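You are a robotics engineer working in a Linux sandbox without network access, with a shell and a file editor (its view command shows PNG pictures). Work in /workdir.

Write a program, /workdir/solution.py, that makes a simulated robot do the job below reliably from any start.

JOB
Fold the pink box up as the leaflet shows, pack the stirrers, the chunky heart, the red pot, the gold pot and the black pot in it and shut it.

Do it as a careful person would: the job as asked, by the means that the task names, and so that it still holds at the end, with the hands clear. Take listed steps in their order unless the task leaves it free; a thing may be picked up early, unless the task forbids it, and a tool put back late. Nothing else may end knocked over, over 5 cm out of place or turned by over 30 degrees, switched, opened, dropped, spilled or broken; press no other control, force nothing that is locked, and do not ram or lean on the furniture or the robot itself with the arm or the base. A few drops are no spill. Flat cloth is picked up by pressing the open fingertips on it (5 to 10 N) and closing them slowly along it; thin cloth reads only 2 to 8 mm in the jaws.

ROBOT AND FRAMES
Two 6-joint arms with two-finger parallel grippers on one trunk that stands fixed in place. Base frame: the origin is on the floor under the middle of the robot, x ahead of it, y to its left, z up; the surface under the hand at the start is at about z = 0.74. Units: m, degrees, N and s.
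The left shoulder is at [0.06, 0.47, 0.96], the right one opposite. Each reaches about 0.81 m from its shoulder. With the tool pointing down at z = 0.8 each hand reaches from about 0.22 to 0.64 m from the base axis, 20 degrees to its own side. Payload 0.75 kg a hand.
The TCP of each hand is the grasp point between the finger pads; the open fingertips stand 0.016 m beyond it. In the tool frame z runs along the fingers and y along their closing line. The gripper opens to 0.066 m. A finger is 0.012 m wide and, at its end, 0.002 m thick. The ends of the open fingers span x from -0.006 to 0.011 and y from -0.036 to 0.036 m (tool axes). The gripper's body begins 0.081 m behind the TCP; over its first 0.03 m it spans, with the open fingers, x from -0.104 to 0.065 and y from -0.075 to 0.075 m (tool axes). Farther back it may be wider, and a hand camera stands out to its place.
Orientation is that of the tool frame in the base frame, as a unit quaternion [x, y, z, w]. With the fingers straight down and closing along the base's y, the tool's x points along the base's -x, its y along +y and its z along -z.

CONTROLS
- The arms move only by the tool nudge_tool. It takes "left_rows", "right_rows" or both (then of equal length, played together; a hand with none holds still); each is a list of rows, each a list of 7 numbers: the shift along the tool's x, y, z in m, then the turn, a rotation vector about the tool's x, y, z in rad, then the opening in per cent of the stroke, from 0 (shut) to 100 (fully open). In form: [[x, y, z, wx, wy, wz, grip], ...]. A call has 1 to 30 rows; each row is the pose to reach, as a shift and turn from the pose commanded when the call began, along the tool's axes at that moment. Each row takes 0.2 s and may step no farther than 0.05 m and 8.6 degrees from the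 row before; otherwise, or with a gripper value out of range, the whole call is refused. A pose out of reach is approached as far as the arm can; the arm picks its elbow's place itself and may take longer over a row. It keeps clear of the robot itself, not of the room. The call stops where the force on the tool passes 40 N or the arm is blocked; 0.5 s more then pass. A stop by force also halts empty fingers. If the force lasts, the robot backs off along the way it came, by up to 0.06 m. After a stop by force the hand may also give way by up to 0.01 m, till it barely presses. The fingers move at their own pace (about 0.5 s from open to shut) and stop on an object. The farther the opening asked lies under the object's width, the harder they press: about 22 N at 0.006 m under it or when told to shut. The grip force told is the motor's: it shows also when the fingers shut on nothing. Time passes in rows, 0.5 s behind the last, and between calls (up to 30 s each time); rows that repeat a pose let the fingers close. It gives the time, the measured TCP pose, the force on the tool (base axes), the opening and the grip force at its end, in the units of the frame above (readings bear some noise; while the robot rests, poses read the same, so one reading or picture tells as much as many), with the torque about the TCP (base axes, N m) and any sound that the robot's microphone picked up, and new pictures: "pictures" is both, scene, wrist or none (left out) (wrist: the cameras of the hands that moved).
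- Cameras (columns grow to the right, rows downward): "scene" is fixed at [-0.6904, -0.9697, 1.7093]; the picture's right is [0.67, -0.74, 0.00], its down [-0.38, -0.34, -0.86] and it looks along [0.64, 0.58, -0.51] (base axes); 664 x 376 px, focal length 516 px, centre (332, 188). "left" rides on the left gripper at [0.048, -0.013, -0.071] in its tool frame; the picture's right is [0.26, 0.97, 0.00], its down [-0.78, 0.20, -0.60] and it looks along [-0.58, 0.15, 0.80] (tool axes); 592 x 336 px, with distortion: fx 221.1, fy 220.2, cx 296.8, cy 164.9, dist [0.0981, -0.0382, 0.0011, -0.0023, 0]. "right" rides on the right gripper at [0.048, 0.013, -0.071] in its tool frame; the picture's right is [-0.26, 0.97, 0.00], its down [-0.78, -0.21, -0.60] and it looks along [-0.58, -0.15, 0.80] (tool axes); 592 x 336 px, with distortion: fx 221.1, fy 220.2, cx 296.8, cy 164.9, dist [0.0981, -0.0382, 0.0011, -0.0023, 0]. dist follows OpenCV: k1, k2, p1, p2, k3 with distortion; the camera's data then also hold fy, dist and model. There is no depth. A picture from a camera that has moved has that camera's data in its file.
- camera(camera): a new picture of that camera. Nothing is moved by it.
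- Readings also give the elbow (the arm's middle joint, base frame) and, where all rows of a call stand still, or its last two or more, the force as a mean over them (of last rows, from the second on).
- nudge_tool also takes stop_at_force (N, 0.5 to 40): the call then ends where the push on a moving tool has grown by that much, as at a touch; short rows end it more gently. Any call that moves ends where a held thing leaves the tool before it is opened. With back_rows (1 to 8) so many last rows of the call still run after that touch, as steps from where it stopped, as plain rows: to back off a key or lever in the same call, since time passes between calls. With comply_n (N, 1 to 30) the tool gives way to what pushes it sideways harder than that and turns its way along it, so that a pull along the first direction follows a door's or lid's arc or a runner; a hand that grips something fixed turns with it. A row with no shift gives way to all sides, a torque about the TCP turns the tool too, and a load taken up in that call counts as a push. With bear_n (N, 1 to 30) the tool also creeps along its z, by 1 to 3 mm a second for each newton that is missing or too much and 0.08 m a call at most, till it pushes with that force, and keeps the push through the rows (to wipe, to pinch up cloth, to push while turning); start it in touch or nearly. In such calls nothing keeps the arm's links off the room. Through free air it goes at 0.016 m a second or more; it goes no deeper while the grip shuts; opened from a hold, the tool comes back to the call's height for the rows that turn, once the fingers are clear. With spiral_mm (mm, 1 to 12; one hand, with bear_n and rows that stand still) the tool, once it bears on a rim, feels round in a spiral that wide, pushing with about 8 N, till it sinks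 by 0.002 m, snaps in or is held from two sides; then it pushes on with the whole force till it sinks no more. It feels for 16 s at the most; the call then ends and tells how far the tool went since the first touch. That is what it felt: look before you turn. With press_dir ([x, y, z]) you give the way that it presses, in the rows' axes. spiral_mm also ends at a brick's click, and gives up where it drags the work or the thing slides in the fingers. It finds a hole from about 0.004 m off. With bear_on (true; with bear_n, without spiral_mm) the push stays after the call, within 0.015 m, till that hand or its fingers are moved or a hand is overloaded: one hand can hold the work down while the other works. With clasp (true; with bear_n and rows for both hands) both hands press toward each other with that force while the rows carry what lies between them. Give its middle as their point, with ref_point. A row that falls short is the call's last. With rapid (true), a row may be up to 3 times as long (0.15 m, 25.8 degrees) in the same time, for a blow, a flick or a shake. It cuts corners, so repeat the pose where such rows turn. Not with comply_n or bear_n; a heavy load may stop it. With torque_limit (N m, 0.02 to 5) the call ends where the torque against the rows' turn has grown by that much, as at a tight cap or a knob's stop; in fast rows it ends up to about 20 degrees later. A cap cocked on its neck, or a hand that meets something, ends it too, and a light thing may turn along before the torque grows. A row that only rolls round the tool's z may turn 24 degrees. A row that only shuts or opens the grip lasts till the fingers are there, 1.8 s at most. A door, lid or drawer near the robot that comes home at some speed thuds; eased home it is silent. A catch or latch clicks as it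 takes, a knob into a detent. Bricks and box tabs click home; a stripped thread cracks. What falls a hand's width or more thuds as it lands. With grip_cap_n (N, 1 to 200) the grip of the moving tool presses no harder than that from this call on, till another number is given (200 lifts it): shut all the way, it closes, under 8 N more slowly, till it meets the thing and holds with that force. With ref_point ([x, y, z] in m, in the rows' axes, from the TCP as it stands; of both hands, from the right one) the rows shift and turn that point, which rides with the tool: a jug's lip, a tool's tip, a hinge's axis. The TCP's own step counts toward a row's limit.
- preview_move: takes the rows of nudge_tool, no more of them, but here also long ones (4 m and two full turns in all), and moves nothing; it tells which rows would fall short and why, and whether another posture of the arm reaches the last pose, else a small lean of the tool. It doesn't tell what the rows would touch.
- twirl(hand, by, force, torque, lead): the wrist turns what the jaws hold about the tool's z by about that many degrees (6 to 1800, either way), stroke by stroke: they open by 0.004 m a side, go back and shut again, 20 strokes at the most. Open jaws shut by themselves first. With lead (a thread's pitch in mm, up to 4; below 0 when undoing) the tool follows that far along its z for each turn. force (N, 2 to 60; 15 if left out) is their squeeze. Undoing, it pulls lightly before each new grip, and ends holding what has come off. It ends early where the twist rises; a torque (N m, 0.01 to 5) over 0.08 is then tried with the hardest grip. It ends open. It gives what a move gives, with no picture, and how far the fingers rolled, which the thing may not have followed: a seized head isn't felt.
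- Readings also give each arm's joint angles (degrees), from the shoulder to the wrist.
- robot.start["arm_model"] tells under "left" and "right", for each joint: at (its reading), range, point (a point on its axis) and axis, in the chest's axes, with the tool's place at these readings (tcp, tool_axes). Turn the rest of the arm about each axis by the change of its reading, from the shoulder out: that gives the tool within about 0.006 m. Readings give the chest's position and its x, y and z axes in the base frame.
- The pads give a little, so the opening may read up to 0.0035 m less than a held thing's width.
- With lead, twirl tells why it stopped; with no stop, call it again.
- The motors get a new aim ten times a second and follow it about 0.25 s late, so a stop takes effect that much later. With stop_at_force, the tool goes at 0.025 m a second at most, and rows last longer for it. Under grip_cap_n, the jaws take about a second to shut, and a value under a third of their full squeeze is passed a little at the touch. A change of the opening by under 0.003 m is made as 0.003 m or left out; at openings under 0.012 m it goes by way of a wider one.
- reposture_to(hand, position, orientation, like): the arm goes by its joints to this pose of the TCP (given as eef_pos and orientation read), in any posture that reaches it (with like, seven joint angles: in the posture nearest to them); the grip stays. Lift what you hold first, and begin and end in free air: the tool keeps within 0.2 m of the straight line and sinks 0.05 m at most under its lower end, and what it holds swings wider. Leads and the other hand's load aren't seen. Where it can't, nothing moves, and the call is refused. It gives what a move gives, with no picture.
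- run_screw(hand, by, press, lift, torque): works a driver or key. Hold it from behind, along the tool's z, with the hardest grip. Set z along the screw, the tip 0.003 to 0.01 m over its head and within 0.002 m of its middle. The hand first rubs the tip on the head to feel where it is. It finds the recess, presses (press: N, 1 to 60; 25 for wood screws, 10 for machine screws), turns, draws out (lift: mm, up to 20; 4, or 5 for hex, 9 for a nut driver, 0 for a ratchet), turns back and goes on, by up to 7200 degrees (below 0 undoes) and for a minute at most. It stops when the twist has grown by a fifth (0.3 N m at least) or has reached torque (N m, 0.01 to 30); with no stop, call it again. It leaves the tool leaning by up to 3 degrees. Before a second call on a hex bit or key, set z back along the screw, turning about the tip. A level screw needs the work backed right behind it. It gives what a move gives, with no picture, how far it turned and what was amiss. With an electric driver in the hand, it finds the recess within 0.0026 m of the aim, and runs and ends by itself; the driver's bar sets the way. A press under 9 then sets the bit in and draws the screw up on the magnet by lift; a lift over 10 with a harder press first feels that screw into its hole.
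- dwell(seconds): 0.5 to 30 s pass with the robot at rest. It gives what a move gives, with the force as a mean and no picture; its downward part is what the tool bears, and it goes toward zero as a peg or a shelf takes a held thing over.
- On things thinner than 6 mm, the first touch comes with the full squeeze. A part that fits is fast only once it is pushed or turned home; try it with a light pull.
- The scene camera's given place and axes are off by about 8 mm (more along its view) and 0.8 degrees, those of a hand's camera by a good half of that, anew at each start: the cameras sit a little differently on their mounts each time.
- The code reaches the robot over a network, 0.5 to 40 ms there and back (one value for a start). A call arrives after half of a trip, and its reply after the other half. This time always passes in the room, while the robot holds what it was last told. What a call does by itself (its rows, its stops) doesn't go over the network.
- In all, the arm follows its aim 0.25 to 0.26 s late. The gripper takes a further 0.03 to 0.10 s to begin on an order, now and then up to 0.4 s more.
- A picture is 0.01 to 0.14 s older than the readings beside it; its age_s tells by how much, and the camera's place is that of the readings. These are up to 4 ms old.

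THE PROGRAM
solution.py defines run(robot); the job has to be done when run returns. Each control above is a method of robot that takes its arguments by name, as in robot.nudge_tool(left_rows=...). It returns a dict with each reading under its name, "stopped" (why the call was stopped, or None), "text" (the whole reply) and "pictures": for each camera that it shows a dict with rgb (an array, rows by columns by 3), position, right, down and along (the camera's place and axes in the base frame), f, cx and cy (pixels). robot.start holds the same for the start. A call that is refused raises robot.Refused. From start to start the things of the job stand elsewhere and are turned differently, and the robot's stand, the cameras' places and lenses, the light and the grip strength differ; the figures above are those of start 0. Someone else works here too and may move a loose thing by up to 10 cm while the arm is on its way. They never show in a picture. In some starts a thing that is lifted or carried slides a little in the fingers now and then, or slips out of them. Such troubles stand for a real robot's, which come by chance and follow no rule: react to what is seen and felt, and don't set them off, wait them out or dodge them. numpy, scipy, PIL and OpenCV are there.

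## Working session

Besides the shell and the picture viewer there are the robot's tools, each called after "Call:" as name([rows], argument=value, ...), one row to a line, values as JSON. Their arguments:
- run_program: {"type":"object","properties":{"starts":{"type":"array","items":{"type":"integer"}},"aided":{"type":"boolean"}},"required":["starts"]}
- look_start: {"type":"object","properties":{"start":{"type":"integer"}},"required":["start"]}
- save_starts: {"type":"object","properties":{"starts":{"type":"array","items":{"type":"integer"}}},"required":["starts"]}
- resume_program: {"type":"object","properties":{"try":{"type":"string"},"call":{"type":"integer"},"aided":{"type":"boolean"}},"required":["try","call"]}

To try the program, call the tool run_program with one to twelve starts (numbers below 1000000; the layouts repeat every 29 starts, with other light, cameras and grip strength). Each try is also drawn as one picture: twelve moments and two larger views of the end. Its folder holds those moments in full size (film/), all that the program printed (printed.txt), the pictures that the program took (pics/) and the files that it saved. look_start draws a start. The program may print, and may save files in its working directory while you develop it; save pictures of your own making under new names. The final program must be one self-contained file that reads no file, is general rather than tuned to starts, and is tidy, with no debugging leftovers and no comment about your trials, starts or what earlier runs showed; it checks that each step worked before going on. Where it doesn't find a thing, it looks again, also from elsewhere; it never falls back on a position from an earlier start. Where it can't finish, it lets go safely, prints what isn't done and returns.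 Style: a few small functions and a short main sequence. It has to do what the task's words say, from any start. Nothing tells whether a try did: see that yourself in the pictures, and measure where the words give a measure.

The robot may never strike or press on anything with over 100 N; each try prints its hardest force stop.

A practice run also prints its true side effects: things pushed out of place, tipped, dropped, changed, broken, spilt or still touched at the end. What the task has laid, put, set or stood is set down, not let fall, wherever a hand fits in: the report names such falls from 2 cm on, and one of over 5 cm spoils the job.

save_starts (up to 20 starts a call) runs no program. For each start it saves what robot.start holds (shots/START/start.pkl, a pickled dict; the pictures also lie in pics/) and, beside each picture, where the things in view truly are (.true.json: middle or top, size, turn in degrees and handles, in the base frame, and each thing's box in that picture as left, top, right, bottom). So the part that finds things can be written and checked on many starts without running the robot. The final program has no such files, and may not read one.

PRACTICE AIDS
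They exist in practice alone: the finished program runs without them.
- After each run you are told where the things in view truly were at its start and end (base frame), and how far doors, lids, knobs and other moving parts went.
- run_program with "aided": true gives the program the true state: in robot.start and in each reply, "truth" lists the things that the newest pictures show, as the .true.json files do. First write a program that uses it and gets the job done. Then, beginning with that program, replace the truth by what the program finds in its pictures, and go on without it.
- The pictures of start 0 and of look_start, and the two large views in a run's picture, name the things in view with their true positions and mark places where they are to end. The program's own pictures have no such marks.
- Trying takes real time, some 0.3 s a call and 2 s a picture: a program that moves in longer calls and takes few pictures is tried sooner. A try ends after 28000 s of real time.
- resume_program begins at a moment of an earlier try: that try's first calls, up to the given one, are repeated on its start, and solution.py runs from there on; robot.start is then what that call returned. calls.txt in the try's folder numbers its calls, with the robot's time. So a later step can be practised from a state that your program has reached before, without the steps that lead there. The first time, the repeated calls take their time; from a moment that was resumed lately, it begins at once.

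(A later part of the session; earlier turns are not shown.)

```bash
cd /workdir && cat v3/3_fold.py
```

```text
# ---------------------------------------------------------------------------------------------------- creasing flaps

# spots on each crease at which the right hand may stand astride it
STANCES = {"right side": [(0.0965, 0), (0.0965, 0.04), (0.0965, 0.07)], "left side": [(-0.0965, 0.04), (-0.0965, 0.07)],
           "right lid wing": [(0.0924, 0.22)], "left lid wing": [(-0.0924, 0.24)],
           "lid flap": [(0, 0.3005)], "wall top": [(0, -0.1444)]}


class Straddle:
    """The right hand astride a flap: one finger stands on the panel beside the crease, the other beyond the flap's edge."""

    def __init__(self, rig, frame, name):
        outward = PANELS[name].outward
        self.rig, self.arm, self.side = rig, rig.right, np.sign(outward @ (Y - X))
        self.width = 0.0494 if name == "wall top" else PANELS[name].width
        self.floor, self.inside, self.press = CARD, 0.009, 0
        stances = [frame @ pose(rz(np.arctan2(-outward[1], -outward[0])), [*spot, 0]) for spot in STANCES[name]]
        self.ease, self.frame = best([(self.room(T) - 0.06 * i, T) for i, T in enumerate(stances)])

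    def at(self, lean, gap, height=0.0, further=0.0):
        """The hand with its standing finger `inside` the crease, or a little further."""
        tip = [self.inside + further, 0, self.floor + height + 0.002 * np.sin(np.radians(max(lean, 0)))]
        return hand_at(self.frame, tip, slant(X, -lean), self.side * X, self.side * gap / 2)

    def room(self, stance):
        """How well, up to 1, a stance keeps the arm from being stretched and the hand from the robot's stand."""
        self.frame = stance
        poses = self.at(0, STROKE, 0.075), self.at(-2.5, STROKE), self.at(44, 0.045)
        elbow = min(self.arm.motors(T)[2] if self.arm.reaches(T) else -9 for T in poses)
        return min(1, (elbow - 0.35) / 0.35, (poses[0][0, 3] - 0.255) / 0.02)

    def most_lean(self):
        return next((lean for lean in range(44, 12, -4) if self.arm.reaches(self.at(lean, 0.02, further=0.004))), 12)

    def push(self, most=31):
        """The push of the standing finger, eased where the reading nears the robot's limit or has passed it."""
        self.press *= 0.8 if np.linalg.norm(self.arm.force) > most or "its limit" in self.rig.stopped else 1
        return -self.press * Z

    def seat(self, rest, press, inside):
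        """Stands one finger on the panel and closes the other on the flap's edge; gives how far that stands out."""
        rig, arm, lean = self.rig, self.arm, -2.5 if rest < 4 else -1.0
        span = self.width * np.cos(np.radians(rest))
        self.press, self.inside = press, min(inside, max(STROKE - span - 0.008, (STROKE - span) * 0.55))
        wide = min(STROKE, span + self.inside + 0.01)
        rig.swing(arm, self.at(lean, wide, 0.075), gap=wide)
        rig.go(arm, self.at(lean, wide, 0.012))
        rig.go(arm, self.at(lean, wide), speed=0.006, push=-5 * Z)
        self.floor = arm.tip(self.frame, self.side * wide / 2)[2]
        rig.go(arm, *[self.at(lean, wide)] * 2, push=-press * Z)
        gaps = np.linspace(wide, span + self.inside - 0.002, 4)[1:]
        rig.go(arm, *[self.at(lean, gap) for gap in gaps], gap=gaps, push=self.push(33), grip_cap_n=10)
        tru(rig, f"   seat floor {self.floor * 1e3:.1f} gap {arm.gap * 1e3:.1f}/{(span + self.inside) * 1e3:.1f} {arm.squeeze}")  # DEV
        return span

    def stroke(self, rest, top):
        """Rolls the hand about the standing finger, so that the other one lifts the flap's edge by friction."""
        rig, arm = self.rig, self.arm
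        span = self.seat(rest, 25, 0.009)
        rig.go(arm, arm.aim, gap=span - 0.006)
        for lean in np.arange(12, min(top, self.most_lean()) + 1, 8):
            rig.go(arm, self.at(lean, arm.gap, further=0.002), gap=arm.gap - 0.008, speed=0.006,
                   push=self.push(24 if lean == 12 else 31), grip_cap_n=11 - 0.13 * lean)
            if arm.squeeze < 1:
                break
        if arm.squeeze > 0.5:
            rig.wait(7)
        tru(rig, f"   stroke {lean} {arm.squeeze}")  # DEV
        self.leave(lean)

    def opening(self, angle, lean):
        """The gap at which the outer finger holds the flap at an angle, by its face or by its tip."""
        angle, lean = np.radians([angle, lean])
        rise, tilt = CARD / 2 + 0.002 * np.sin(lean), angle - lean
        face = self.width * np.cos(tilt) + CARD / 2 * np.sin(tilt) + self.inside * np.cos(lean) - rise * np.sin(lean)
        if angle <= np.pi / 2:
            return face
        return max(face, (CARD / 2 + self.inside * np.sin(angle) + rise * np.cos(angle)) / np.sin(tilt))

    def turn_over(self, rest, top):
        """Closes on a flap that is well up and rolls it over, then holds it till the crease has set."""
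        self.seat(rest, 20, 0.04)
        top = min(top, 70 + 2600 * self.inside)
        upright = min(90, top - 10)
        angles = np.r_[np.linspace(rest, upright, 4)[1:], np.linspace(upright, top, 7)[1:]]
        leans = np.interp(angles, [min(70, rest), 130], [-1, min(40, self.most_lean())])
        gaps = np.array([self.opening(*state) for state in zip(angles, leans)])
        for part in np.split(np.arange(9), [3, 5, 7]):
            self.rig.insist(self.arm, *[self.at(leans[i], gaps[i]) for i in part], gap=gaps[part] - 0.0015, speed=0.005,
                            push=self.push(), grip_cap_n=14)
        self.rig.wait(9)
        tru(self.rig, f"   over {top:.0f} {self.arm.squeeze}")  # DEV
        self.leave(leans[-1])

    def leave(self, lean):
        """Eases the push, opens the hand fully, so that the flap springs back clear of it, and takes it up."""
        rig, arm = self.rig, self.arm
        rig.press(arm, -11 * Z)
        rig.go(arm, arm.aim, gap=arm.gap, push=-5 * Z)
        rig.go(arm, self.at(0.3 * lean, STROKE, 0.002), gap=[STROKE], speed=0.008, push=0 * Z)
        rig.go(arm, self.at(0, STROKE, 0.08))


def crease(rig, box, name, goal, top):
    """Bends a flap, as far as `top` degrees, until it springs back to no less than the goal."""
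    rest, tipped = box.angles.get(name, 0), box.tipped()
    for slack in np.arange(-5, 6).clip(0):
        guesses = either(name, np.arange(rest, max(0.7 * top, rest + 1), 15))
        frame = box.look(rig.right, CREASE_VIEWS[name], *guesses)
        if box.in_glare(name, rest):
            box.look(rig.right, raised(CREASE_VIEWS[name], 0.13), *guesses)
        rest = box.angles[name]
        if rest >= goal - slack:
            return
        if box.tipped() != tipped:
            raise Trouble("the box has rocked over")
        if rest > 33:
            Straddle(rig, frame, name).turn_over(rest, top)
        else:
            Straddle(rig, frame, name).stroke(max(rest, 0), min(top, 44))
    raise Trouble(f"the {name} does not stay folded")


def handiest_wall(box):
    """The side whose wall is up and that lies best for the right hand."""
    return max(SIDE, key=lambda s: (box.angles.get(f"{SIDE[s]} side", 0) > 55, s * (box.place[0, 3] - 0.355)))


def slide_box(rig, box, x, y, tipped=False):
    """Slides the box, squared up, to a place by one of its raised side walls; gives its frame there.

    With its back wall up the box rests either on its base or, `tipped`, on its lid."""
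    arm, goal = rig.right, flat(x, y, np.pi)
    for _ in range(4):
        back = box.angles.get("back wall")
        postures = [{"tipped": state, "back wall": back} for state in (False, True) if back]
        frame = box.look(arm, CREASE_VIEWS[f"{SIDE[handiest_wall(box)]} side"], *postures)
        distance, turn = apart(box.place, goal)
        if distance < 0.008 and turn < 0.06 and box.tipped() == tipped:
            return frame
        s, before = handiest_wall(box), tray(box.angles)
        grip = hand_at(np.eye(4), [s * 0.0965, 0.03, 0.026], -Z, X)
        overhang = 0.051 * np.cos(np.radians(box.angles[f"{SIDE[s]} side"]))
        astride = frame @ before @ shifted(grip, s * X * max(overhang - 0.018, 0))
        rig.swing(arm, raised(astride, 0.07), gap=0.054)
        rig.go(arm, astride)
        rig.go(arm, frame @ before @ grip, gap=0, grip_cap_n=200)
        box.angles["tipped"] = tipped
        after = tray(box.angles)
        way = [blend(frame, goal @ inv(box.place) @ frame, t) @ blend(before, after, t) for t in (0.2, 0.4, 0.6, 0.8, 1, 1)]
        rig.go(arm, *[T @ grip for T in way], speed=0.015)
        box.place = laid_flat(arm.aim @ inv(after @ grip))
        rig.go(arm, arm.aim, gap=0.045)
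        rig.go(arm, raised(arm.aim, 0.07))
    raise Trouble("the box does not slide to its place")


def put_back(rig, box, x, y):
    """Slides the box back to its place if it was last seen well off it."""
    distance, turn = apart(box.place, flat(x, y, np.pi))
    if distance > 0.02 or turn > 0.12:
        slide_box(rig, box, x, y)


def pin(rig, arm, frame, spot, toward, lean):
    """Holds the box down with the fingertips."""
    def at(height):
        return hand_at(frame, [*spot, height], slant(toward, lean), -Y)

    rig.swing(arm, at(0.1), gap=0)
    rig.go(arm, at(0.015))
    rig.go(arm, at(CARD), speed=0.006, push=-5 * Z)
    rig.go(arm, *[at(arm.tip(frame)[2])] * 2, push=-22 * Z)


def unpin(rig, arm):
    rig.go(arm, raised(arm.aim, 0.003), push=0 * Z)
    rig.go(arm, raised(arm.aim @ pose(p=-0.06 * Z), 0.045))


# ---------------------------------------------------------------------------------------------------------- the tray

# where the box lies while its ears and its front wall are raised, while its inner wall is rolled in, and for packing
EAR_PLACE, ROLL_PLACE, PACK_PLACE = (0.36, -0.2), (0.386, -0.075), (0.372, -0.07)


def raise_sides(rig, box):
    """Creases the side wall that is easier to get at, and the other one after sliding the box to a good place."""
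    first = max(SIDE, key=lambda s: Straddle(rig, box.place, f"{SIDE[s]} side").ease)
    goals, tops, places = {1: 72, -1: 81}, {1: 127, -1: 142}, {1: 0.394, -1: 0.345}
    crease(rig, box, f"{SIDE[first]} side", 62, tops[first])
    for s in (-first, first):
        if box.angles.get(f"{SIDE[s]} side", 0) < goals[s]:
            slide_box(rig, box, places[s], -0.2)
            crease(rig, box, f"{SIDE[s]} side", goals[s], tops[s])
    slide_box(rig, box, *EAR_PLACE)


def swing_ear(rig, frame, s, t, leaning, rest, top=148):
    """Pinches an ear from above, sets its leaning wall upright and swings it about its crease."""
    def at(angle, side, wall=88.0, height=0.028):
        root = [s * (0.0965 + 0.04 * np.cos(np.radians(wall))), t * 0.0832, 0]
        return hand_at(frame @ pose(rz(s * t * np.radians(angle)), root), [0, t * 0.034, height], -Z, side * X)

    arm = rig.right
    side = min((1, -1), key=lambda side: abs(arm.motors(arm.within_reach(at((rest + top) / 2, side)))[5]))
    rig.swing(arm, at(rest, side, leaning, 0.09), gap=0.034)
    rig.go(arm, at(rest, side, leaning))
    rig.go(arm, at(rest, side), gap=0, grip_cap_n=200)
    rig.go(arm, *[at(angle, side) for angle in np.linspace(rest, top, 13)], speed=0.012)
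    rig.wait(8)
    rig.go(arm, *[at(angle, side) for angle in np.linspace(top, 0.6 * top, 5)[1:]])
    rig.go(arm, at(0.6 * top, side, leaning), gap=0.02)
    rig.go(arm, raised(arm.aim, 0.07))


def fold_ear(rig, box, s, t):
    """Folds one ear in till it stays, while the left hand holds the box down."""
    name = f"{SIDE[s]} {END[t]} ear"
    for least in (81, 78, 75):
        put_back(rig, box, *EAR_PLACE)
        frame = box.look(rig.right, TRAY_VIEW)
        pin(rig, rig.left, frame, (-s * 0.072, -0.171), Y, 35)
        swing_ear(rig, frame, s, t, box.angles[f"{SIDE[s]} side"], box.angles.get(name, 0))
        unpin(rig, rig.left)
        box.angles[name] = 86
        box.look(rig.right, TRAY_VIEW, *either(name, (0, 30, 60, 86)))
        if box.angles[name] > least:
            return
    raise Trouble(f"the {name} does not stay folded")


def fold_ears(rig, box):
    for s, t in ((-1, 1), (-1, -1), (1, -1), (1, 1)):
        fold_ear(rig, box, s, t)
    rig.park(rig.left)


def lift_front(rig, frame):
    """The left hand slips a finger under the inner wall's lifted edge and pushes the front wall upright."""
    def through(*spots, **options):
        rig.go(rig.left, *[hand_at(frame, [0, y, z], slant(Y, 40), -Y, STROKE / 2) for y, z in spots], **options)

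    through((-0.215, 0.1), (-0.215, 0.012), gap=STROKE)
    through((-0.208, 0.002), (-0.188, 0.002), speed=0.004)
    through((-0.178, 0.012), (-0.164, 0.025), (-0.14, 0.035), (-0.115, 0.038), (-0.1, 0.04), (-0.0845, 0.04), speed=0.003)
    rig.wait(8)
    tru(rig, "   front held")  # DEV
    through((-0.12, 0.04), (-0.19, 0.06), (-0.2, 0.13))


def raise_front(rig, box):
    for _ in range(3):
        put_back(rig, box, *EAR_PLACE)
        crease(rig, box, "wall top", 9, 36)
        pin(rig, rig.right, box.place, (0, 0.03), -Y, 25)
        lift_front(rig, box.look(rig.left, FRONT_VIEW))
        unpin(rig, rig.right)
        rig.park(rig.left)
        box.look(rig.right, CREASE_VIEWS["wall top"], *either("front wall", (0, 20, 40, 55)))
        if box.angles["front wall"] > 35:
            return
    raise Trouble("the front wall does not stay up")


def hold_near_wall(rig, frame):
    """The right hand stands the near side wall up, as a stop for the front wall, and presses the box down by it."""
    grip = hand_at(frame @ pose(ry(np.radians(3)), [0.0965, 0, 0]), [0, 0.04, 0.022], slant(-Y, 8), -X)
    rig.swing(rig.right, raised(grip, 0.08), gap=0.054)
    rig.go(rig.right, grip)
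    rig.go(rig.right, grip, gap=0, grip_cap_n=200)
    rig.press(rig.right, -15 * Z)


def astride_front(frame, inward, height, lean, gap):
    """The left hand with its leading fingertip inside the front crease and above the table, all in mm."""
    tilt = rx(np.radians(lean))
    return hand_at(frame, [-0.07, inward / 1000 - 0.0865, height / 1000], tilt @ slant(-X, 10), tilt @ -Y, -gap / 2000)


def roll_over(rig, frame, hooked):
    """The left hand's leading finger lays the inner wall over and down while the other one backs the front wall.

    An inner wall that is `hooked` over already is taken from above. The hand ends pinching both walls; this tells
    whether they lie together."""
    def through(*steps, push=0, speed=0.003):
        for step in steps:
            rig.insist(arm, astride_front(frame, *step), gap=[step[3] / 1000], speed=speed, push=-push * Z)
        tru(rig, f"   roll {steps[-1][:2]} {(arm.tip(frame, -arm.gap / 2)[1:] * 1e3 + [86.5, 0]).round()} {arm.gap} {arm.squeeze} {arm.force}")  # DEV

    arm = rig.left
    if hooked:
        rig.swing(arm, astride_front(frame, -15, 140, 38, 66), gap=STROKE)
        through((-15, 78, 38, 66), (30, 76, 38, 66), (44, 72, 34, 58), speed=0.006)
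    else:
        rig.swing(arm, astride_front(frame, -92, 140, 25, 60), gap=0.06)
        through((-92, 76, 25, 60), (-70, 76, 25, 60), (-45, 84, 25, 60), (-14, 94, 25, 60), speed=0.02)
        through((5, 94, 25, 60), (22, 88, 25, 60), (33, 76, 25, 60))
    through((35, 62, 25, 54), (34, 50, 25, 45), push=10)
    for push in (10, 16, 22):
        through((33, 34, 22, 40), (33, 33, 22, 40), push=push)
        if arm.tip(frame, -arm.gap / 2)[2] < 0.038:
            break
    through((31, 22, 14, 35), (26, 15, 8, 29), (15, 13, 0, 18), push=4)
    for lift in (0, 3, 6):
        rig.insist(arm, astride_front(frame, 8, 13, 0, 9), rows=3, gap=0, grip_cap_n=200, push=lift * Z)
        rig.wait(4)
        tru(rig, f"   pinched {arm.gap} {arm.tip(frame)}")  # DEV
        if arm.gap < 0.011:
            return True
    return False


def seat_tabs(rig, pinch, top):
    """Under the right hand's press, the left hand's pinch slides the tabs over their slots and lets them drop in."""
    rig.insist(rig.left, pinch, rows=4, gap=0)
    for force in (8, 0, -6):
        rig.insist(rig.right, top, rows=4, push=-force * Z)
        if rig.left.gap < 0.0089:
            break
    rig.insist(rig.right, top, rows=4, push=-31 * Z)
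    rig.insist(rig.left, pinch, rows=5, gap=0.014)


def press_tabs(rig, frame):
    """The right hand presses on the double wall's ridge, which it finds by how deep it sinks, till both tabs click."""
    def top(height):
        return hand_at(frame, [0.08, ridge, height], slant(-Y, 20) + slant(-X, 18) + Z, -X - 0.4 * Y)

    left, right = rig.arms
    pinch, ridge = left.aim, -0.0815
    rig.swing(right, top(0.08), gap=0)
    for _ in range(8):
        rig.insist(right, top(0.064), push=0 * Z)
        rig.insist(left, pinch, rows=3, gap=0.013, push=0 * Z)
        st(rig, frame, "loose")  # DEV
        for force in (4, 16, 30):
            rig.insist(right, top(0.055), rows=4, push=-force * Z)
        st(rig, frame, "pressed")  # DEV
        _, y, z = right.tip(frame)
        if z < 0.048:
            rig.insist(right, raised(right.tool(), 0.068 - z), push=0 * Z)
        else:
            seat_tabs(rig, pinch, top(0.055))
            st(rig, frame, "open")  # DEV
            if rig.clicks >= 2:
                rig.insist(left, pinch, gap=0.02)
                rig.insist(right, top(0.053), rows=4, push=-33 * Z)
                st(rig, frame, "free")  # DEV
                break
        if z < 0.0535:
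            ridge += -0.0025 if y > ridge + 0.006 else 0.002
    unpin(rig, right)


def roll_inner_wall(rig, box):
    closed = {"front wall": 90, "wall top": 92, "inner wall": 87, "left side": 90, "right side": 90}
    sprung = [{"front wall": 53, "wall top": top, "inner wall": inner, "left side": 77, "right side": 77}
              for top, inner in ((15, 0), (40, 12), (45, 35), (40, 65))]
    for _ in range(3):
        frame = slide_box(rig, box, *ROLL_PLACE)
        hold_near_wall(rig, frame)
        hooked = box.angles["wall top"] + box.angles.get("inner wall", 0) > 45
        pinched = roll_over(rig, box.look(rig.left, FRONT_VIEW, {"right side": 87}), hooked)
        rig.go(rig.right, rig.right.aim, gap=0.04, push=0 * Z)
        rig.go(rig.right, raised(rig.right.aim, 0.1))
        if pinched:
            press_tabs(rig, frame)
        rig.go(rig.left, rig.left.aim, gap=0.05)
        rig.park(rig.left)
        box.look(rig.right, CREASE_VIEWS["wall top"], closed, *sprung)
        if rig.clicks >= 2 and box.angles["front wall"] > 82:
            box.angles.update(closed)
            return
    raise Trouble("the inner wall's tabs do not click home")


# ----------------------------------------------------------------------------------------- the back wall and the lid

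def on_lid(back, lid, along, out=0.0, flap=None):
    """The point (Y, z) on the lid or its flap, `out` beyond its middle plane, for the given angles of the creases."""
    lengths = np.array([0.0512, along] if flap is None else [0.0512, 0.1628, along])
    a = np.radians(np.cumsum([back, lid, flap][:len(lengths)]))
    return 0.0865 + lengths @ np.cos(a) + out * np.sin(a[-1]), CARD / 2 + lengths @ np.sin(a) - out * np.cos(a[-1])


def lift_lid(rig, frame):
    """The right hand slips a finger under the flap's lifted edge and raises the lid till the back wall is upright."""
    def at(y, z, lean=52):
        return hand_at(frame, [0, y, z], slant(-Y, lean), -Y, -STROKE / 2)

    def under(back, lid):
        return at(*on_lid(back, lid, 0.15, CARD / 2), min(52, 66 - 0.45 * back))

    arm = rig.right
    rig.swing(arm, at(0.365, 0.08), gap=STROKE)
    rig.go(arm, at(0.365, 0.014))
    rig.go(arm, at(0.35, 0.007), at(0.33, 0.007), speed=0.004)
    sl(rig, frame)  # DEV
    rig.go(arm, at(0.305, 0.02), under(4, 10), under(14, 12), speed=0.003)
    sl(rig, frame)  # DEV
    rig.go(arm, *[under(back, 12) for back in np.linspace(20, 90, 8)], speed=0.008)
    sl(rig, frame)  # DEV
    rig.wait(8)
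    rig.go(arm, under(78, 6), under(62, 2), under(46, 0), under(30, 0), speed=0.012)
    rig.go(arm, at(0.33, 0.13), at(0.36, 0.22, 45))


def raise_back(rig, box):
    for _ in range(4):
        flap = box.angles.get("lid flap", 0)
        box.look(rig.right, LID_VIEW, *[{"back wall": back, "lid flap": flap} for back in range(0, 50, 7)])
        if box.angles["back wall"] > 30:
            return
        put_back(rig, box, *ROLL_PLACE)
        crease(rig, box, "lid flap", 20, 44)
        pin(rig, rig.left, box.place, (-0.025, -0.015), Y - 0.4 * X, 27)
        lift_lid(rig, box.look(rig.right, CREASE_VIEWS["lid flap"]))
        box.angles["back wall"] = 37
        unpin(rig, rig.left)
        rig.park(rig.left)
    raise Trouble("the back wall does not stay up")


def crease_lid(rig, box):
    """Creases the lid's wings and flap with the box tipped onto its lid, so that the table backs it."""
    slide_box(rig, box, *PACK_PLACE, tipped=True)
    crease(rig, box, "left lid wing", 87, 152)
    slide_box(rig, box, 0.404, -0.08, tipped=True)
    crease(rig, box, "right lid wing", 87, 152)
    crease(rig, box, "lid flap", 50, 103)
    slide_box(rig, box, *PACK_PLACE)
    for name in ("left lid wing", "right lid wing"):
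        box.look(rig.right, LID_VIEW, *either(name, (0, 45, 88)))
        if box.angles[name] < 75:
            raise Trouble(f"the {name} has not stayed folded")
    rig.park(rig.right)
```

```bash
cd /workdir && cat v3/4_pack.py v3/5_shut.py
```

```text
# ------------------------------------------------------------------------------------------------ the things to pack

def arc(x, y, radius, start, end):
    return [(x + radius * np.cos(a), y + radius * np.sin(a)) for a in np.radians(np.arange(start, end + 1, 15))]


class Thing:
    """A thing's look, its grips and its berth in the box, given in mm and degrees.

    It shows its colours, the last one in its middle, between the heights of `band`, and looks the same after a turn
    by `period`. A grip is (x, y, azimuth, roll). The berth is a spot with the hand's lean and azimuth there."""

    def __init__(self, name, colours, outline, band, period, width, grips, berth):
        self.name, self.colours, self.period = name, colours, period
        self.outline, self.band, self.width = np.array(outline) / 1000, np.array(band) / 1000, width / 1000
        self.grips = [(np.array([x, y]) / 1000, *np.radians([azimuth, roll])) for x, y, azimuth, roll in grips]
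        self.spot, (self.lean, self.facing) = np.array(berth[:2]) / 1000, berth[2:]
        rim = np.vstack([np.linspace(a, b, int(np.linalg.norm(b - a) / 0.005) + 1, endpoint=False)
                         for a, b in zip(self.outline, np.roll(self.outline, -1, 0))])
        self.cloud = np.vstack([np.c_[rim * size, np.full(len(rim), self.band[1] * level)]
                                for size, level in ((1, 0.6), (1, 1), (0.5, 1))])

    def stencil(self, yaw, cell):
        """Weights that give 1 on a map of its footprint and 0 on an even one."""
        half = int((np.linalg.norm(self.outline, axis=1).max() + 0.007) / cell)
        inside = np.zeros((2 * half + 1,) * 2, np.uint8)
        corners = self.outline @ rz(yaw)[:2, :2].T / cell + half
        cv2.fillPoly(inside, [np.round(corners * 16).astype(np.int32)], 1, shift=4)
        ring = (ndimage.distance_transform_edt(inside == 0) * cell < 0.0061) & (inside == 0)
        return (inside / inside.sum() - ring / ring.sum()).astype(np.float32) / 2


def pot(colour, berth):
    grips = [(0, 0, azimuth, 0) for azimuth in range(0, 360, 15)]
    return Thing(f"{colour} pot", [colour], arc(0, 0, 17.3, 0, 345), (20, 31), 0, 35, grips, berth)


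THINGS = [Thing("stirrers", ["wood", "teal"], mirrored([(56.5, -10), (56.5, 10)]), (0, 17), 180, 20,
                [(0, 0, azimuth, roll) for azimuth in (0, 180) for roll in (0, -12, 12, -24, 24)], (52, 4, 23, 75)),
          Thing("chunky heart", ["wood"], [(0, -24.7), *arc(11.2, 8.8, 15.8, -45, 120), *arc(-11.2, 8.8, 15.8, 45, 225)],
                (0, 18), 360, 47, [(s * 5.6, 3.2, azimuth - s * 45, 0) for s in (1, -1) for azimuth in (0, 180)],
                (-48, 33, 34, 121)),
          pot("red", (14, 50, 24, 120)), pot("gold", (-42, -42, 13, 90)), pot("black", (4, -3, 21, 130))]


def coloured(view, colours, vivid):
    """+1 where the picture has one of the colours, at least so vivid, -1 elsewhere and 0 where the fingers hide it."""
    r, g, b = np.moveaxis(cv2.GaussianBlur(view.rgb, (0, 0), 0.7), 2, 0)
    value = np.maximum(r, np.maximum(g, b)) + 5
    warm, yellow, burnt = (r - g) / value, (g - b) / value, view.burnt > 0.5
    palest = np.interp(g, [245, 253], [0.14, 0.07])
    masks = {"red": warm > 0.55 * vivid,
             "gold": (yellow > 0.38 * vivid) & (burnt | (warm > 0.15 * vivid)),
             "black": (value * vivid < 0.55 * np.median(value[view.free > 0])) & (np.abs(warm) < 0.25),
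             "wood": (yellow > palest * vivid) & (yellow < 0.45) & (burnt | (warm > 0)) & (warm < 0.33),
             "teal": warm < -0.35}
    return view.free * (2 * np.any([masks[colour] for colour in colours], 0).astype(np.float32) - 1)


def locate(view, thing, near, span, vivid=1.0):
    """How well, up to 1, and where within `span` of a guess the thing's footprint suits the picture best."""
    whole, middle = coloured(view, thing.colours, vivid), coloured(view, thing.colours[-1:], vivid)
    camera, fine_turns = view.camera(), range(-8, 9, 2) if thing.period else [0]
    for cell, reach, turns in ((0.002, span, range(0, thing.period + 1, 10)), (0.0007, 0.005, fine_turns)):
        count = int((reach + 0.066) / cell)
        ys, xs = cell * np.mgrid[-count:count + 1, -count:count + 1]
        layers = [apply(near, np.stack([xs, ys, np.full_like(xs, z)], -1)) for z in thing.band]
        footprint = np.minimum(*[sample(whole, view.pixels(camera, pts)) * view.shows(camera, pts) for pts in layers])
        weight = (0.8 + 0.2 * sample(middle, view.pixels(camera, layers[1]))) * (np.maximum(abs(xs), abs(ys)) <= reach)
        options = []
        for yaw in np.radians(turns):
            scores = weight * cv2.filter2D(footprint, -1, thing.stencil(yaw, cell), borderType=cv2.BORDER_CONSTANT)
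            options.append((scores.max(), slid(near, [xs.flat[scores.argmax()], ys.flat[scores.argmax()], yaw])))
        score, near = best(options)
    return score, near


# ----------------------------------------------------------------------------------------------------------- packing

CARRY = 0.07
STAND_EDGE = np.array([0.17, 0.833])
# spots that together give the left hand's camera a view of all that it reaches of the table
LOOKOUTS = [(0.38, 0.17), (0.53, 0.2), (0.37, 0.33), (0.33, 0.04), (0.5, 0.06),
            (0.52, 0.38), (0.27, 0.2), (0.38, -0.08), (0.62, 0.25), (0.3, 0.45)]


def seek(rig, thing, places):
    """Looks for a thing where it was last and then all over the table, noting the place of every thing that is seen.

    Gives its likeliest place and whether it was seen clearly, as it is where it lies flat."""
    arm, likeliest = rig.left, (0.4, None)
    lookouts = [(x, y, 0) for x, y in LOOKOUTS]
    if thing in places:
        x, y = places.pop(thing)[:2, 3]
        lookouts[:0] = (x, y, 0), (x, y, -50)
    for x, y, turn in lookouts:
        way = [x, y, TABLE] - SHOULDER[arm.hand]
        rig.swing(arm, viewpoint(arm, [x, y, TABLE], np.degrees(np.arctan2(way[1], way[0])) + turn, 8, 0, 0.3), gap=STROKE)
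        view = rig.look(arm)
        seen = {other: locate(view, other, flat(x, y, 0), 0.18) for other in THINGS}
        places.update({other: place for other, (score, place) in seen.items() if score > 0.66})
        noted(rig, view, thing, seen)  # DEV
        if thing in places:
            return places[thing], True
        likeliest = best([likeliest, seen[thing]])
    if likeliest[1] is None:
        raise Trouble(f"the {thing.name} cannot be found")
    return places.setdefault(thing, likeliest[1]), False


def hand_cloud(gap):
    """Points on the fingers' edges, on their rail and under the camera, in the tool's frame."""
    root = [(-0.023, 0, -0.05), (0.023, 0, -0.05), (0.023, 0.029, -0.05), (-0.023, 0.029, -0.05)]
    finger = np.linspace(FINGER[:4], root, 15).reshape(-1, 3) + Y * gap / 2
    rail = np.mgrid[-0.02:0.021:0.02, -0.075:0.076:0.015, -0.081:-0.08].reshape(3, -1).T
    camera = np.mgrid[0.035:0.066:0.01, -0.035:0.011:0.009, -0.072:-0.07].reshape(3, -1).T
    return np.vstack([finger, finger * [1, -1, 1], rail, camera])


def gets_to(arm, T, gap):
    """Whether the arm reaches a pose with ease and with the hand clear of the robot's stand."""
    if not arm.at_ease(T):
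        return False
    pts = apply(fk(arm.hand, arm.motors(T)), hand_cloud(gap))
    return np.hypot(*np.maximum(pts[:, ::2] - STAND_EDGE, 0).T).min() > 0.016


def grasp_at(thing, lean, spot, azimuth, roll=0.0):
    """The hand on a thing that stands on a spot, with the camera on the side of the wrist."""
    way, height = rz(azimuth)[:, 0], thing.band[1]
    middle, pointing = pose(rotmat(roll * way), [*spot, height / 2 + 0.008 * abs(roll)]), slant(way, lean)
    return hand_at(middle, pointing * (0.3 * height - 0.001), pointing, np.cross(Z, way))


def room(obstacles, poses, cloud):
    """The clearance of a cloud of points at each pose, as far as it matters."""
    return obstacles.query([apply(T, cloud) for T in poses], distance_upper_bound=0.01)[0].min(1).clip(0, 0.009)


def grip_options(arm, obstacles, thing, place, lean):
    """The grips in the thing's frame that the arm gets to, rated by their clearance, the wrist's ease and their roll."""
    options, gap = [], thing.width + 0.022
    for grip in (grasp_at(thing, lean, *grip) for grip in thing.grips):
        take = place @ grip
        if gets_to(arm, take, gap) and arm.reaches(raised(take, CARRY)):
            q = arm.motors(take)
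            ease = min(q[4], 0.6) - 0.1 * abs(q[3]) - 0.1 * abs(q[5])
            options.append((room(obstacles, [take], hand_cloud(gap))[0] + 0.005 * ease - 0.04 * abs(take[2, 1]), grip))
    return options


def put_options(arm, obstacles, box, thing, grip, lean):
    """The hand's poses in the box that the arm reaches, rated by their clearance and their nearness to the berth."""
    spots, options = thing.spot + 0.008 * np.mgrid[-14:15, -9:10].reshape(2, -1).T, []
    spots = spots[(np.abs(spots) < [0.075, 0.066]).all(1)]
    cloud = np.vstack([hand_cloud(thing.width + 0.006), apply(inv(grip), thing.cloud)])
    for turn in (0, -20, 20):
        puts = [raised(grasp_at(thing, lean, spot, np.radians(thing.facing + turn)), CARD) for spot in spots]
        scores = room(obstacles, [box.place @ put for put in puts], cloud[apply(puts[0], cloud)[:, 2] > 0.012])
        scores -= 0.15 * np.linalg.norm(spots - thing.spot, axis=1) + 5e-5 * abs(turn)
        chosen = next((i for i in np.argsort(-scores) if arm.at_ease(box.place @ puts[i])), None)
        if chosen is not None:
            options.append((scores[chosen], puts[chosen]))
    return options


def plan(arm, box, thing, places):
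    """The grip in the thing's frame and the hand's pose in the box that best keep clear of the walls and the others."""
    others = [apply(place, other.cloud) for other, place in places.items() if other is not thing]
    obstacles, options = cKDTree(np.vstack([apply(box.place, surface(box.angles, 0.004)), *others])), []
    for lean in range(10 + (thing.lean - 10) % 7, 42, 7):
        grips = grip_options(arm, obstacles, thing, places[thing], lean)
        if grips:
            merit, grip = best(grips)
            options += [(score + 0.5 * merit - 1e-4 * abs(lean - thing.lean), grip, put)
                        for score, put in put_options(arm, obstacles, box, thing, grip, lean)]
    if not options:
        raise Trouble(f"the {thing.name} cannot be reached")
    return best(options)[1:]


def look_again(rig, thing, place, trusted):
    """A thing's exact place, or None if it has been moved. A trusted place holds where the thing is not made out."""
    view = rig.look(rig.left)
    score, now = best([locate(view, thing, place, 0.03, vivid) for vivid in (1, 0.65)])
    noted(rig, view, thing, {thing: (score, now)})  # DEV
    if score < 0.45:
        return place if trusted else None
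    distance, turn = apart(now, place)
    return now if distance < 0.018 and turn < 0.3 else None


def pick(rig, thing, place, grip, trusted):
    """Takes a thing up after a close look and another from just above it; tells whether it is in the fingers."""
    arm = rig.left
    close = arm.within_reach(place @ grip @ pose(p=-0.09 * Z))
    rig.swing(arm, close if gets_to(arm, close, STROKE) else raised(close, 0.035), gap=STROKE)
    place = look_again(rig, thing, place, trusted)
    if place is None or not arm.reaches(place @ grip):
        return False
    take = place @ grip
    rig.swing(arm, raised(take, 0.035), gap=thing.width + 0.022)
    if look_again(rig, thing, place, trusted) is not None:
        rig.go(arm, take, speed=0.01)
        rig.go(arm, take, take, gap=0, grip_cap_n=200)
        tru(rig, f"   gripped {arm.gap}")  # DEV
        if abs(arm.gap - thing.width) < 0.007:
            return rig.go(arm, raised(take, CARRY), speed=0.015)
        rig.go(arm, take, gap=thing.width + 0.022)
    rig.go(arm, raised(take, CARRY))
    return False


def put_in(rig, thing, grip, put):
    """Carries what the left hand holds just over the walls and sets it down; gives up where it slips out."""
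    arm, underside = rig.left, apply(inv(grip), np.c_[thing.outline, np.zeros(len(thing.outline))])
    way = [raised(T, TABLE + CARRY - apply(T, underside)[:, 2].min()) for T in arm.way_to(raised(put, CARRY))]
    if rig.go(arm, *way, speed=0.018) and rig.go(arm, raised(put, 0.015), speed=0.012):
        rig.go(arm, put, put, speed=0.005)
    tru(rig, f"   put {arm.gap} {arm.force}")  # DEV
    rig.go(arm, arm.aim, gap=arm.gap + 0.008)
    rig.go(arm, arm.within_reach(raised(arm.aim, 0.09)), speed=0.015)


def is_packed(box, thing, place, slack):
    """Whether all of a thing lies inside the walls and out of the way of the lid's flap and wings."""
    rim = apply(inv(box.place) @ place, thing.cloud)[:, :2]
    log("   rim", rim.min(0), rim.max(0)) if np.abs(rim).max() < 0.13 else 0  # DEV
    return bool(np.all((rim + slack > [-0.09, -0.071]) & (rim - slack < [0.09, 0.086])))


def pack_one(rig, box, thing, places):
    """Puts a thing in the box, again and again till it is seen to lie well there."""
    for attempt in range(8):
        frame = box.look(rig.left, FRONT_VIEW)
        place, clearly = seek(rig, thing, places)
        if (clearly or attempt > 3) and is_packed(box, thing, place, 0.002 * (attempt - 1)):
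            return
        grip, put = plan(rig.left, box, thing, places)
        if pick(rig, thing, place, grip, trusted=attempt > 1):
            put_in(rig, thing, grip, frame @ put)
            places[thing] = laid_flat(rig.left.aim @ inv(grip))
    raise Trouble(f"the {thing.name} cannot be put in the box")


def pack_things(rig, box):
    places = {}
    for thing in THINGS:
        if thing not in places:
            seek(rig, thing, places)
    for thing in THINGS:
        pack_one(rig, box, thing, places)
    rig.park(rig.left)


# -------------------------------------------------------------------------------------------------- shutting the lid

# the back wall's and the lid's angle, how far up the lid the right hand pushes, and the hand's lean
LID_PATH = [(55, 0, 0.14, 58), (75, 3, 0.13, 52), (88, 12, 0.125, 50), (89, 20, 0.113, 48), (89, 30, 0.1, 47),
            (89, 45, 0.066, 40), (89, 52, 0.058, 37), (89, 62, 0.06, 35), (89, 67, 0.06, 33)]
# the lid's and the flap's angle, how far down the flap the left hand pushes, and the right hand's lean
TUCK_PATH = [(62, 103, 0.032, 33), (66, 112, 0.032, 32), (70, 114, 0.032, 30), (75, 114, 0.03, 28), (81, 110, 0.023, 26)]


def behind_lid(frame, back, lid, along, lean, out=0.002):
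    """The open right hand with one finger on the lid and the other behind the back wall."""
    return hand_at(frame, [0, *on_lid(back, lid, along, out)], slant(-Y, lean), -Y, STROKE / 2)


def before_box(frame, y, z):
    """The shut left hand, pointing at the box from the front."""
    return hand_at(frame, [0, y - 0.002, z], slant(Y, 42), -Y)


def lid_states(*states):
    return [{"back wall": back, "lid": lid, "lid flap": flap} for back, lid, flap in states]


def lid_slope(box):
    """How far the lid has come round from lying flat behind the box; shut, it is level at 180 degrees."""
    return box.angles["back wall"] + box.angles["lid"]


def lower_lid(rig, box, frame):
    """The right hand brings the lid two thirds of the way down, while the left one keeps the box from sliding."""
    left, right = rig.arms
    front = box.look(left, FRONT_VIEW)
    rig.swing(left, before_box(front, -0.12, 0.1), gap=0)
    rig.go(left, before_box(front, -0.11, 0.042))
    rig.go(left, before_box(front, -0.092, 0.042), speed=0.005)
    back, lid = box.angles["back wall"], box.angles.get("lid", 0)
    path = [step for step in LID_PATH[:-1] if step[0] + step[1] > back + lid + 10] + LID_PATH[-1:]
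    along, lean = path[0][2] + 0.01, path[0][3] + 2
    rig.swing(right, behind_lid(frame, back, lid, along + 0.05, lean, 0.025), gap=STROKE)
    rig.go(right, behind_lid(frame, back, lid, along, lean, 0.02))
    rig.go(right, *[behind_lid(frame, *step) for step in [(back, lid, along, lean), *path]], speed=0.005)
    rig.go(left, before_box(front, -0.13, 0.06), before_box(front, -0.15, 0.12))
    box.angles.update({"back wall": 90, "lid": 61})


def tuck_flap(rig, box, frame, front, more):
    """The left hand pushes the flap round till it hangs behind the front wall, and then both hands bring the lid down."""
    def at(lid, flap, along, out=0.0012):
        return before_box(front, *on_lid(90, max(lid, start), along, out, flap))

    def push(lid, flap, force):
        return force * front[:3, :3] @ rx(np.radians(90 + lid + flap))[:, 2]

    left, right = rig.arms
    start, rest = lid_slope(box) - 90, box.angles["lid flap"]
    lead = np.clip(65 - start, 2, 7)
    rig.swing(left, at(start, rest, 0.032, 0.04), gap=0)
    rig.go(left, at(start, rest, 0.032, 0.013))
    rig.go(left, *[at(start + 1, flap, 0.032) for flap in np.linspace(rest, 85, 4)], speed=0.004, push=push(start, 85, 3))
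    for lid, flap, along, lean in TUCK_PATH:
        rig.move({left: [at(lid, flap + more, along)], right: [behind_lid(frame, 89, max(lid + lead, 67), 0.06, lean)]},
                 pushes={left: push(80, 100, 5)}, speed=0.005)
        tiplog(rig, f"stage {lid}", front)  # DEV
    rig.go(left, before_box(front, -0.1, 0.07), push=0 * Z, speed=0.01)
    rig.go(left, before_box(front, -0.14, 0.11))


def flap_is_in(box):
    y, z = on_lid(box.angles["back wall"], box.angles["lid"], PANELS["lid flap"].width, flap=box.angles["lid flap"])
    log("flap tip", round(y, 4), round(z, 4))  # DEV
    return y > -0.093 and z < 0.047


def get_flap_in(rig, box, frame):
    """Tucks the flap in; where it lands on the front wall, the lid is let up and the flap bent further."""
    high = lid_states(*[(90, lid, min(box.angles["lid flap"], 62)) for lid in (52, 61, 70)])
    low = lid_states((88, 83, 92), (90, 74, 89), (87, 79, 95), (88, 82, 60), (88, 88, 88))
    for more in (0, 4, 8):
        front = box.look(rig.left, FLAP_VIEW, *high, *low)
        if not flap_is_in(box):
            tuck_flap(rig, box, frame, front, more)
        box.look(rig.left, TUCK_VIEW, *low)
        if flap_is_in(box):
            return
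        rig.go(rig.right, behind_lid(frame, *LID_PATH[-1]), speed=0.004)
    raise Trouble("the lid's flap does not go in")


def press_lid(rig, box):
    """The left hand presses the lid and holds it till its creases have set; tells whether it has gone all the way down."""
    arm = rig.left
    rig.swing(arm, before_box(box.place, -0.06, 0.115), gap=0)
    rig.go(arm, before_box(box.place, -0.06, 0.054), speed=0.004, push=-5 * Z)
    rig.press(arm, -10 * Z)
    rig.wait(9)
    tru(rig, f"   lid pressed {arm.tip(box.place)}")  # DEV
    return arm.tip(box.place)[2] < 0.0555


def stays_shut(rig, box, frame):
    """Takes the hands off the lid, the one behind it last, and tells whether it is still down."""
    left, right = rig.arms
    unpin(rig, left)
    rig.go(right, *[raised(shifted(right.aim, back * frame[:3, 1]), up) for back, up in ((0.006, 0.006), (0.02, 0.16))])
    rig.park(right)
    box.look(left, FLAP_VIEW, *lid_states((88, 94, 85), (88, 83, 92), (88, 70, 65), (88, 55, 60), (52, 53, 60)))
    rig.park(left)
    return min(box.angles["back wall"], 90) + box.angles["lid"] > 176


def shut_lid(rig, box):
    """Shuts the lid; if it springs open again, whatever lies in its way is packed anew."""
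    for _ in range(3):
        states = (box.angles["back wall"], box.angles.get("lid", 0)), (55, 35), (55, 55)
        guesses = [{"back wall": back + more, "lid": lid} for more in (-7, 0, 7) for back, lid in states]
        frame = box.look(rig.right, LID_VIEW, *guesses)
        if lid_slope(box) < 172:
            lower_lid(rig, box, frame)
            get_flap_in(rig, box, frame)
        home = press_lid(rig, box)
        if stays_shut(rig, box, frame) and home:
            return
        if lid_slope(box) < 120:
            pack_things(rig, box)
    raise Trouble("the lid does not stay all the way down")


# ----------------------------------------------------------------------------------------------------------- the job

STEPS = [raise_sides, fold_ears, raise_front, roll_inner_wall, raise_back, crease_lid, pack_things, shut_lid]


def let_go(rig):
    """Sets down what is carried, opens the fingers and takes both hands away."""
    rig.regain(rig.arms)
    for arm in rig.arms[::-1]:
        with suppress(Trouble, rig.robot.Refused):
            if arm.squeeze > 5 and arm.gap > 0.015 and arm.aim[2, 3] > TABLE + CARRY:
                rig.go(arm, raised(arm.aim, TABLE + 0.02 - arm.aim[2, 3]), speed=0.005, stop_at_force=15)
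            rig.go(arm, arm.aim, arm.aim, gap=min(STROKE, arm.gap + 0.012), push=0 * Z)
            rig.park(arm)


def carry_out(step, rig, box):
    """Does a step; after trouble it begins once more with free hands."""
    try:
        step(rig, box)
    except (Trouble, rig.robot.Refused):
        log("RETRY", traceback.format_exc()[-300:])  # DEV
        let_go(rig)
        step(rig, box)


def run(robot):
    rig, todo = Rig(robot), list(STEPS)
    try:
        box = Box(rig, calibrate(rig))
        while todo:
            carry_out(todo[0], rig, box)
            todo.pop(0)
    except Exception as trouble:
        let_go(rig)
        print(f"Stopped: {trouble}. Not done:", ", ".join(step.__name__.replace("_", " ") for step in todo))
```

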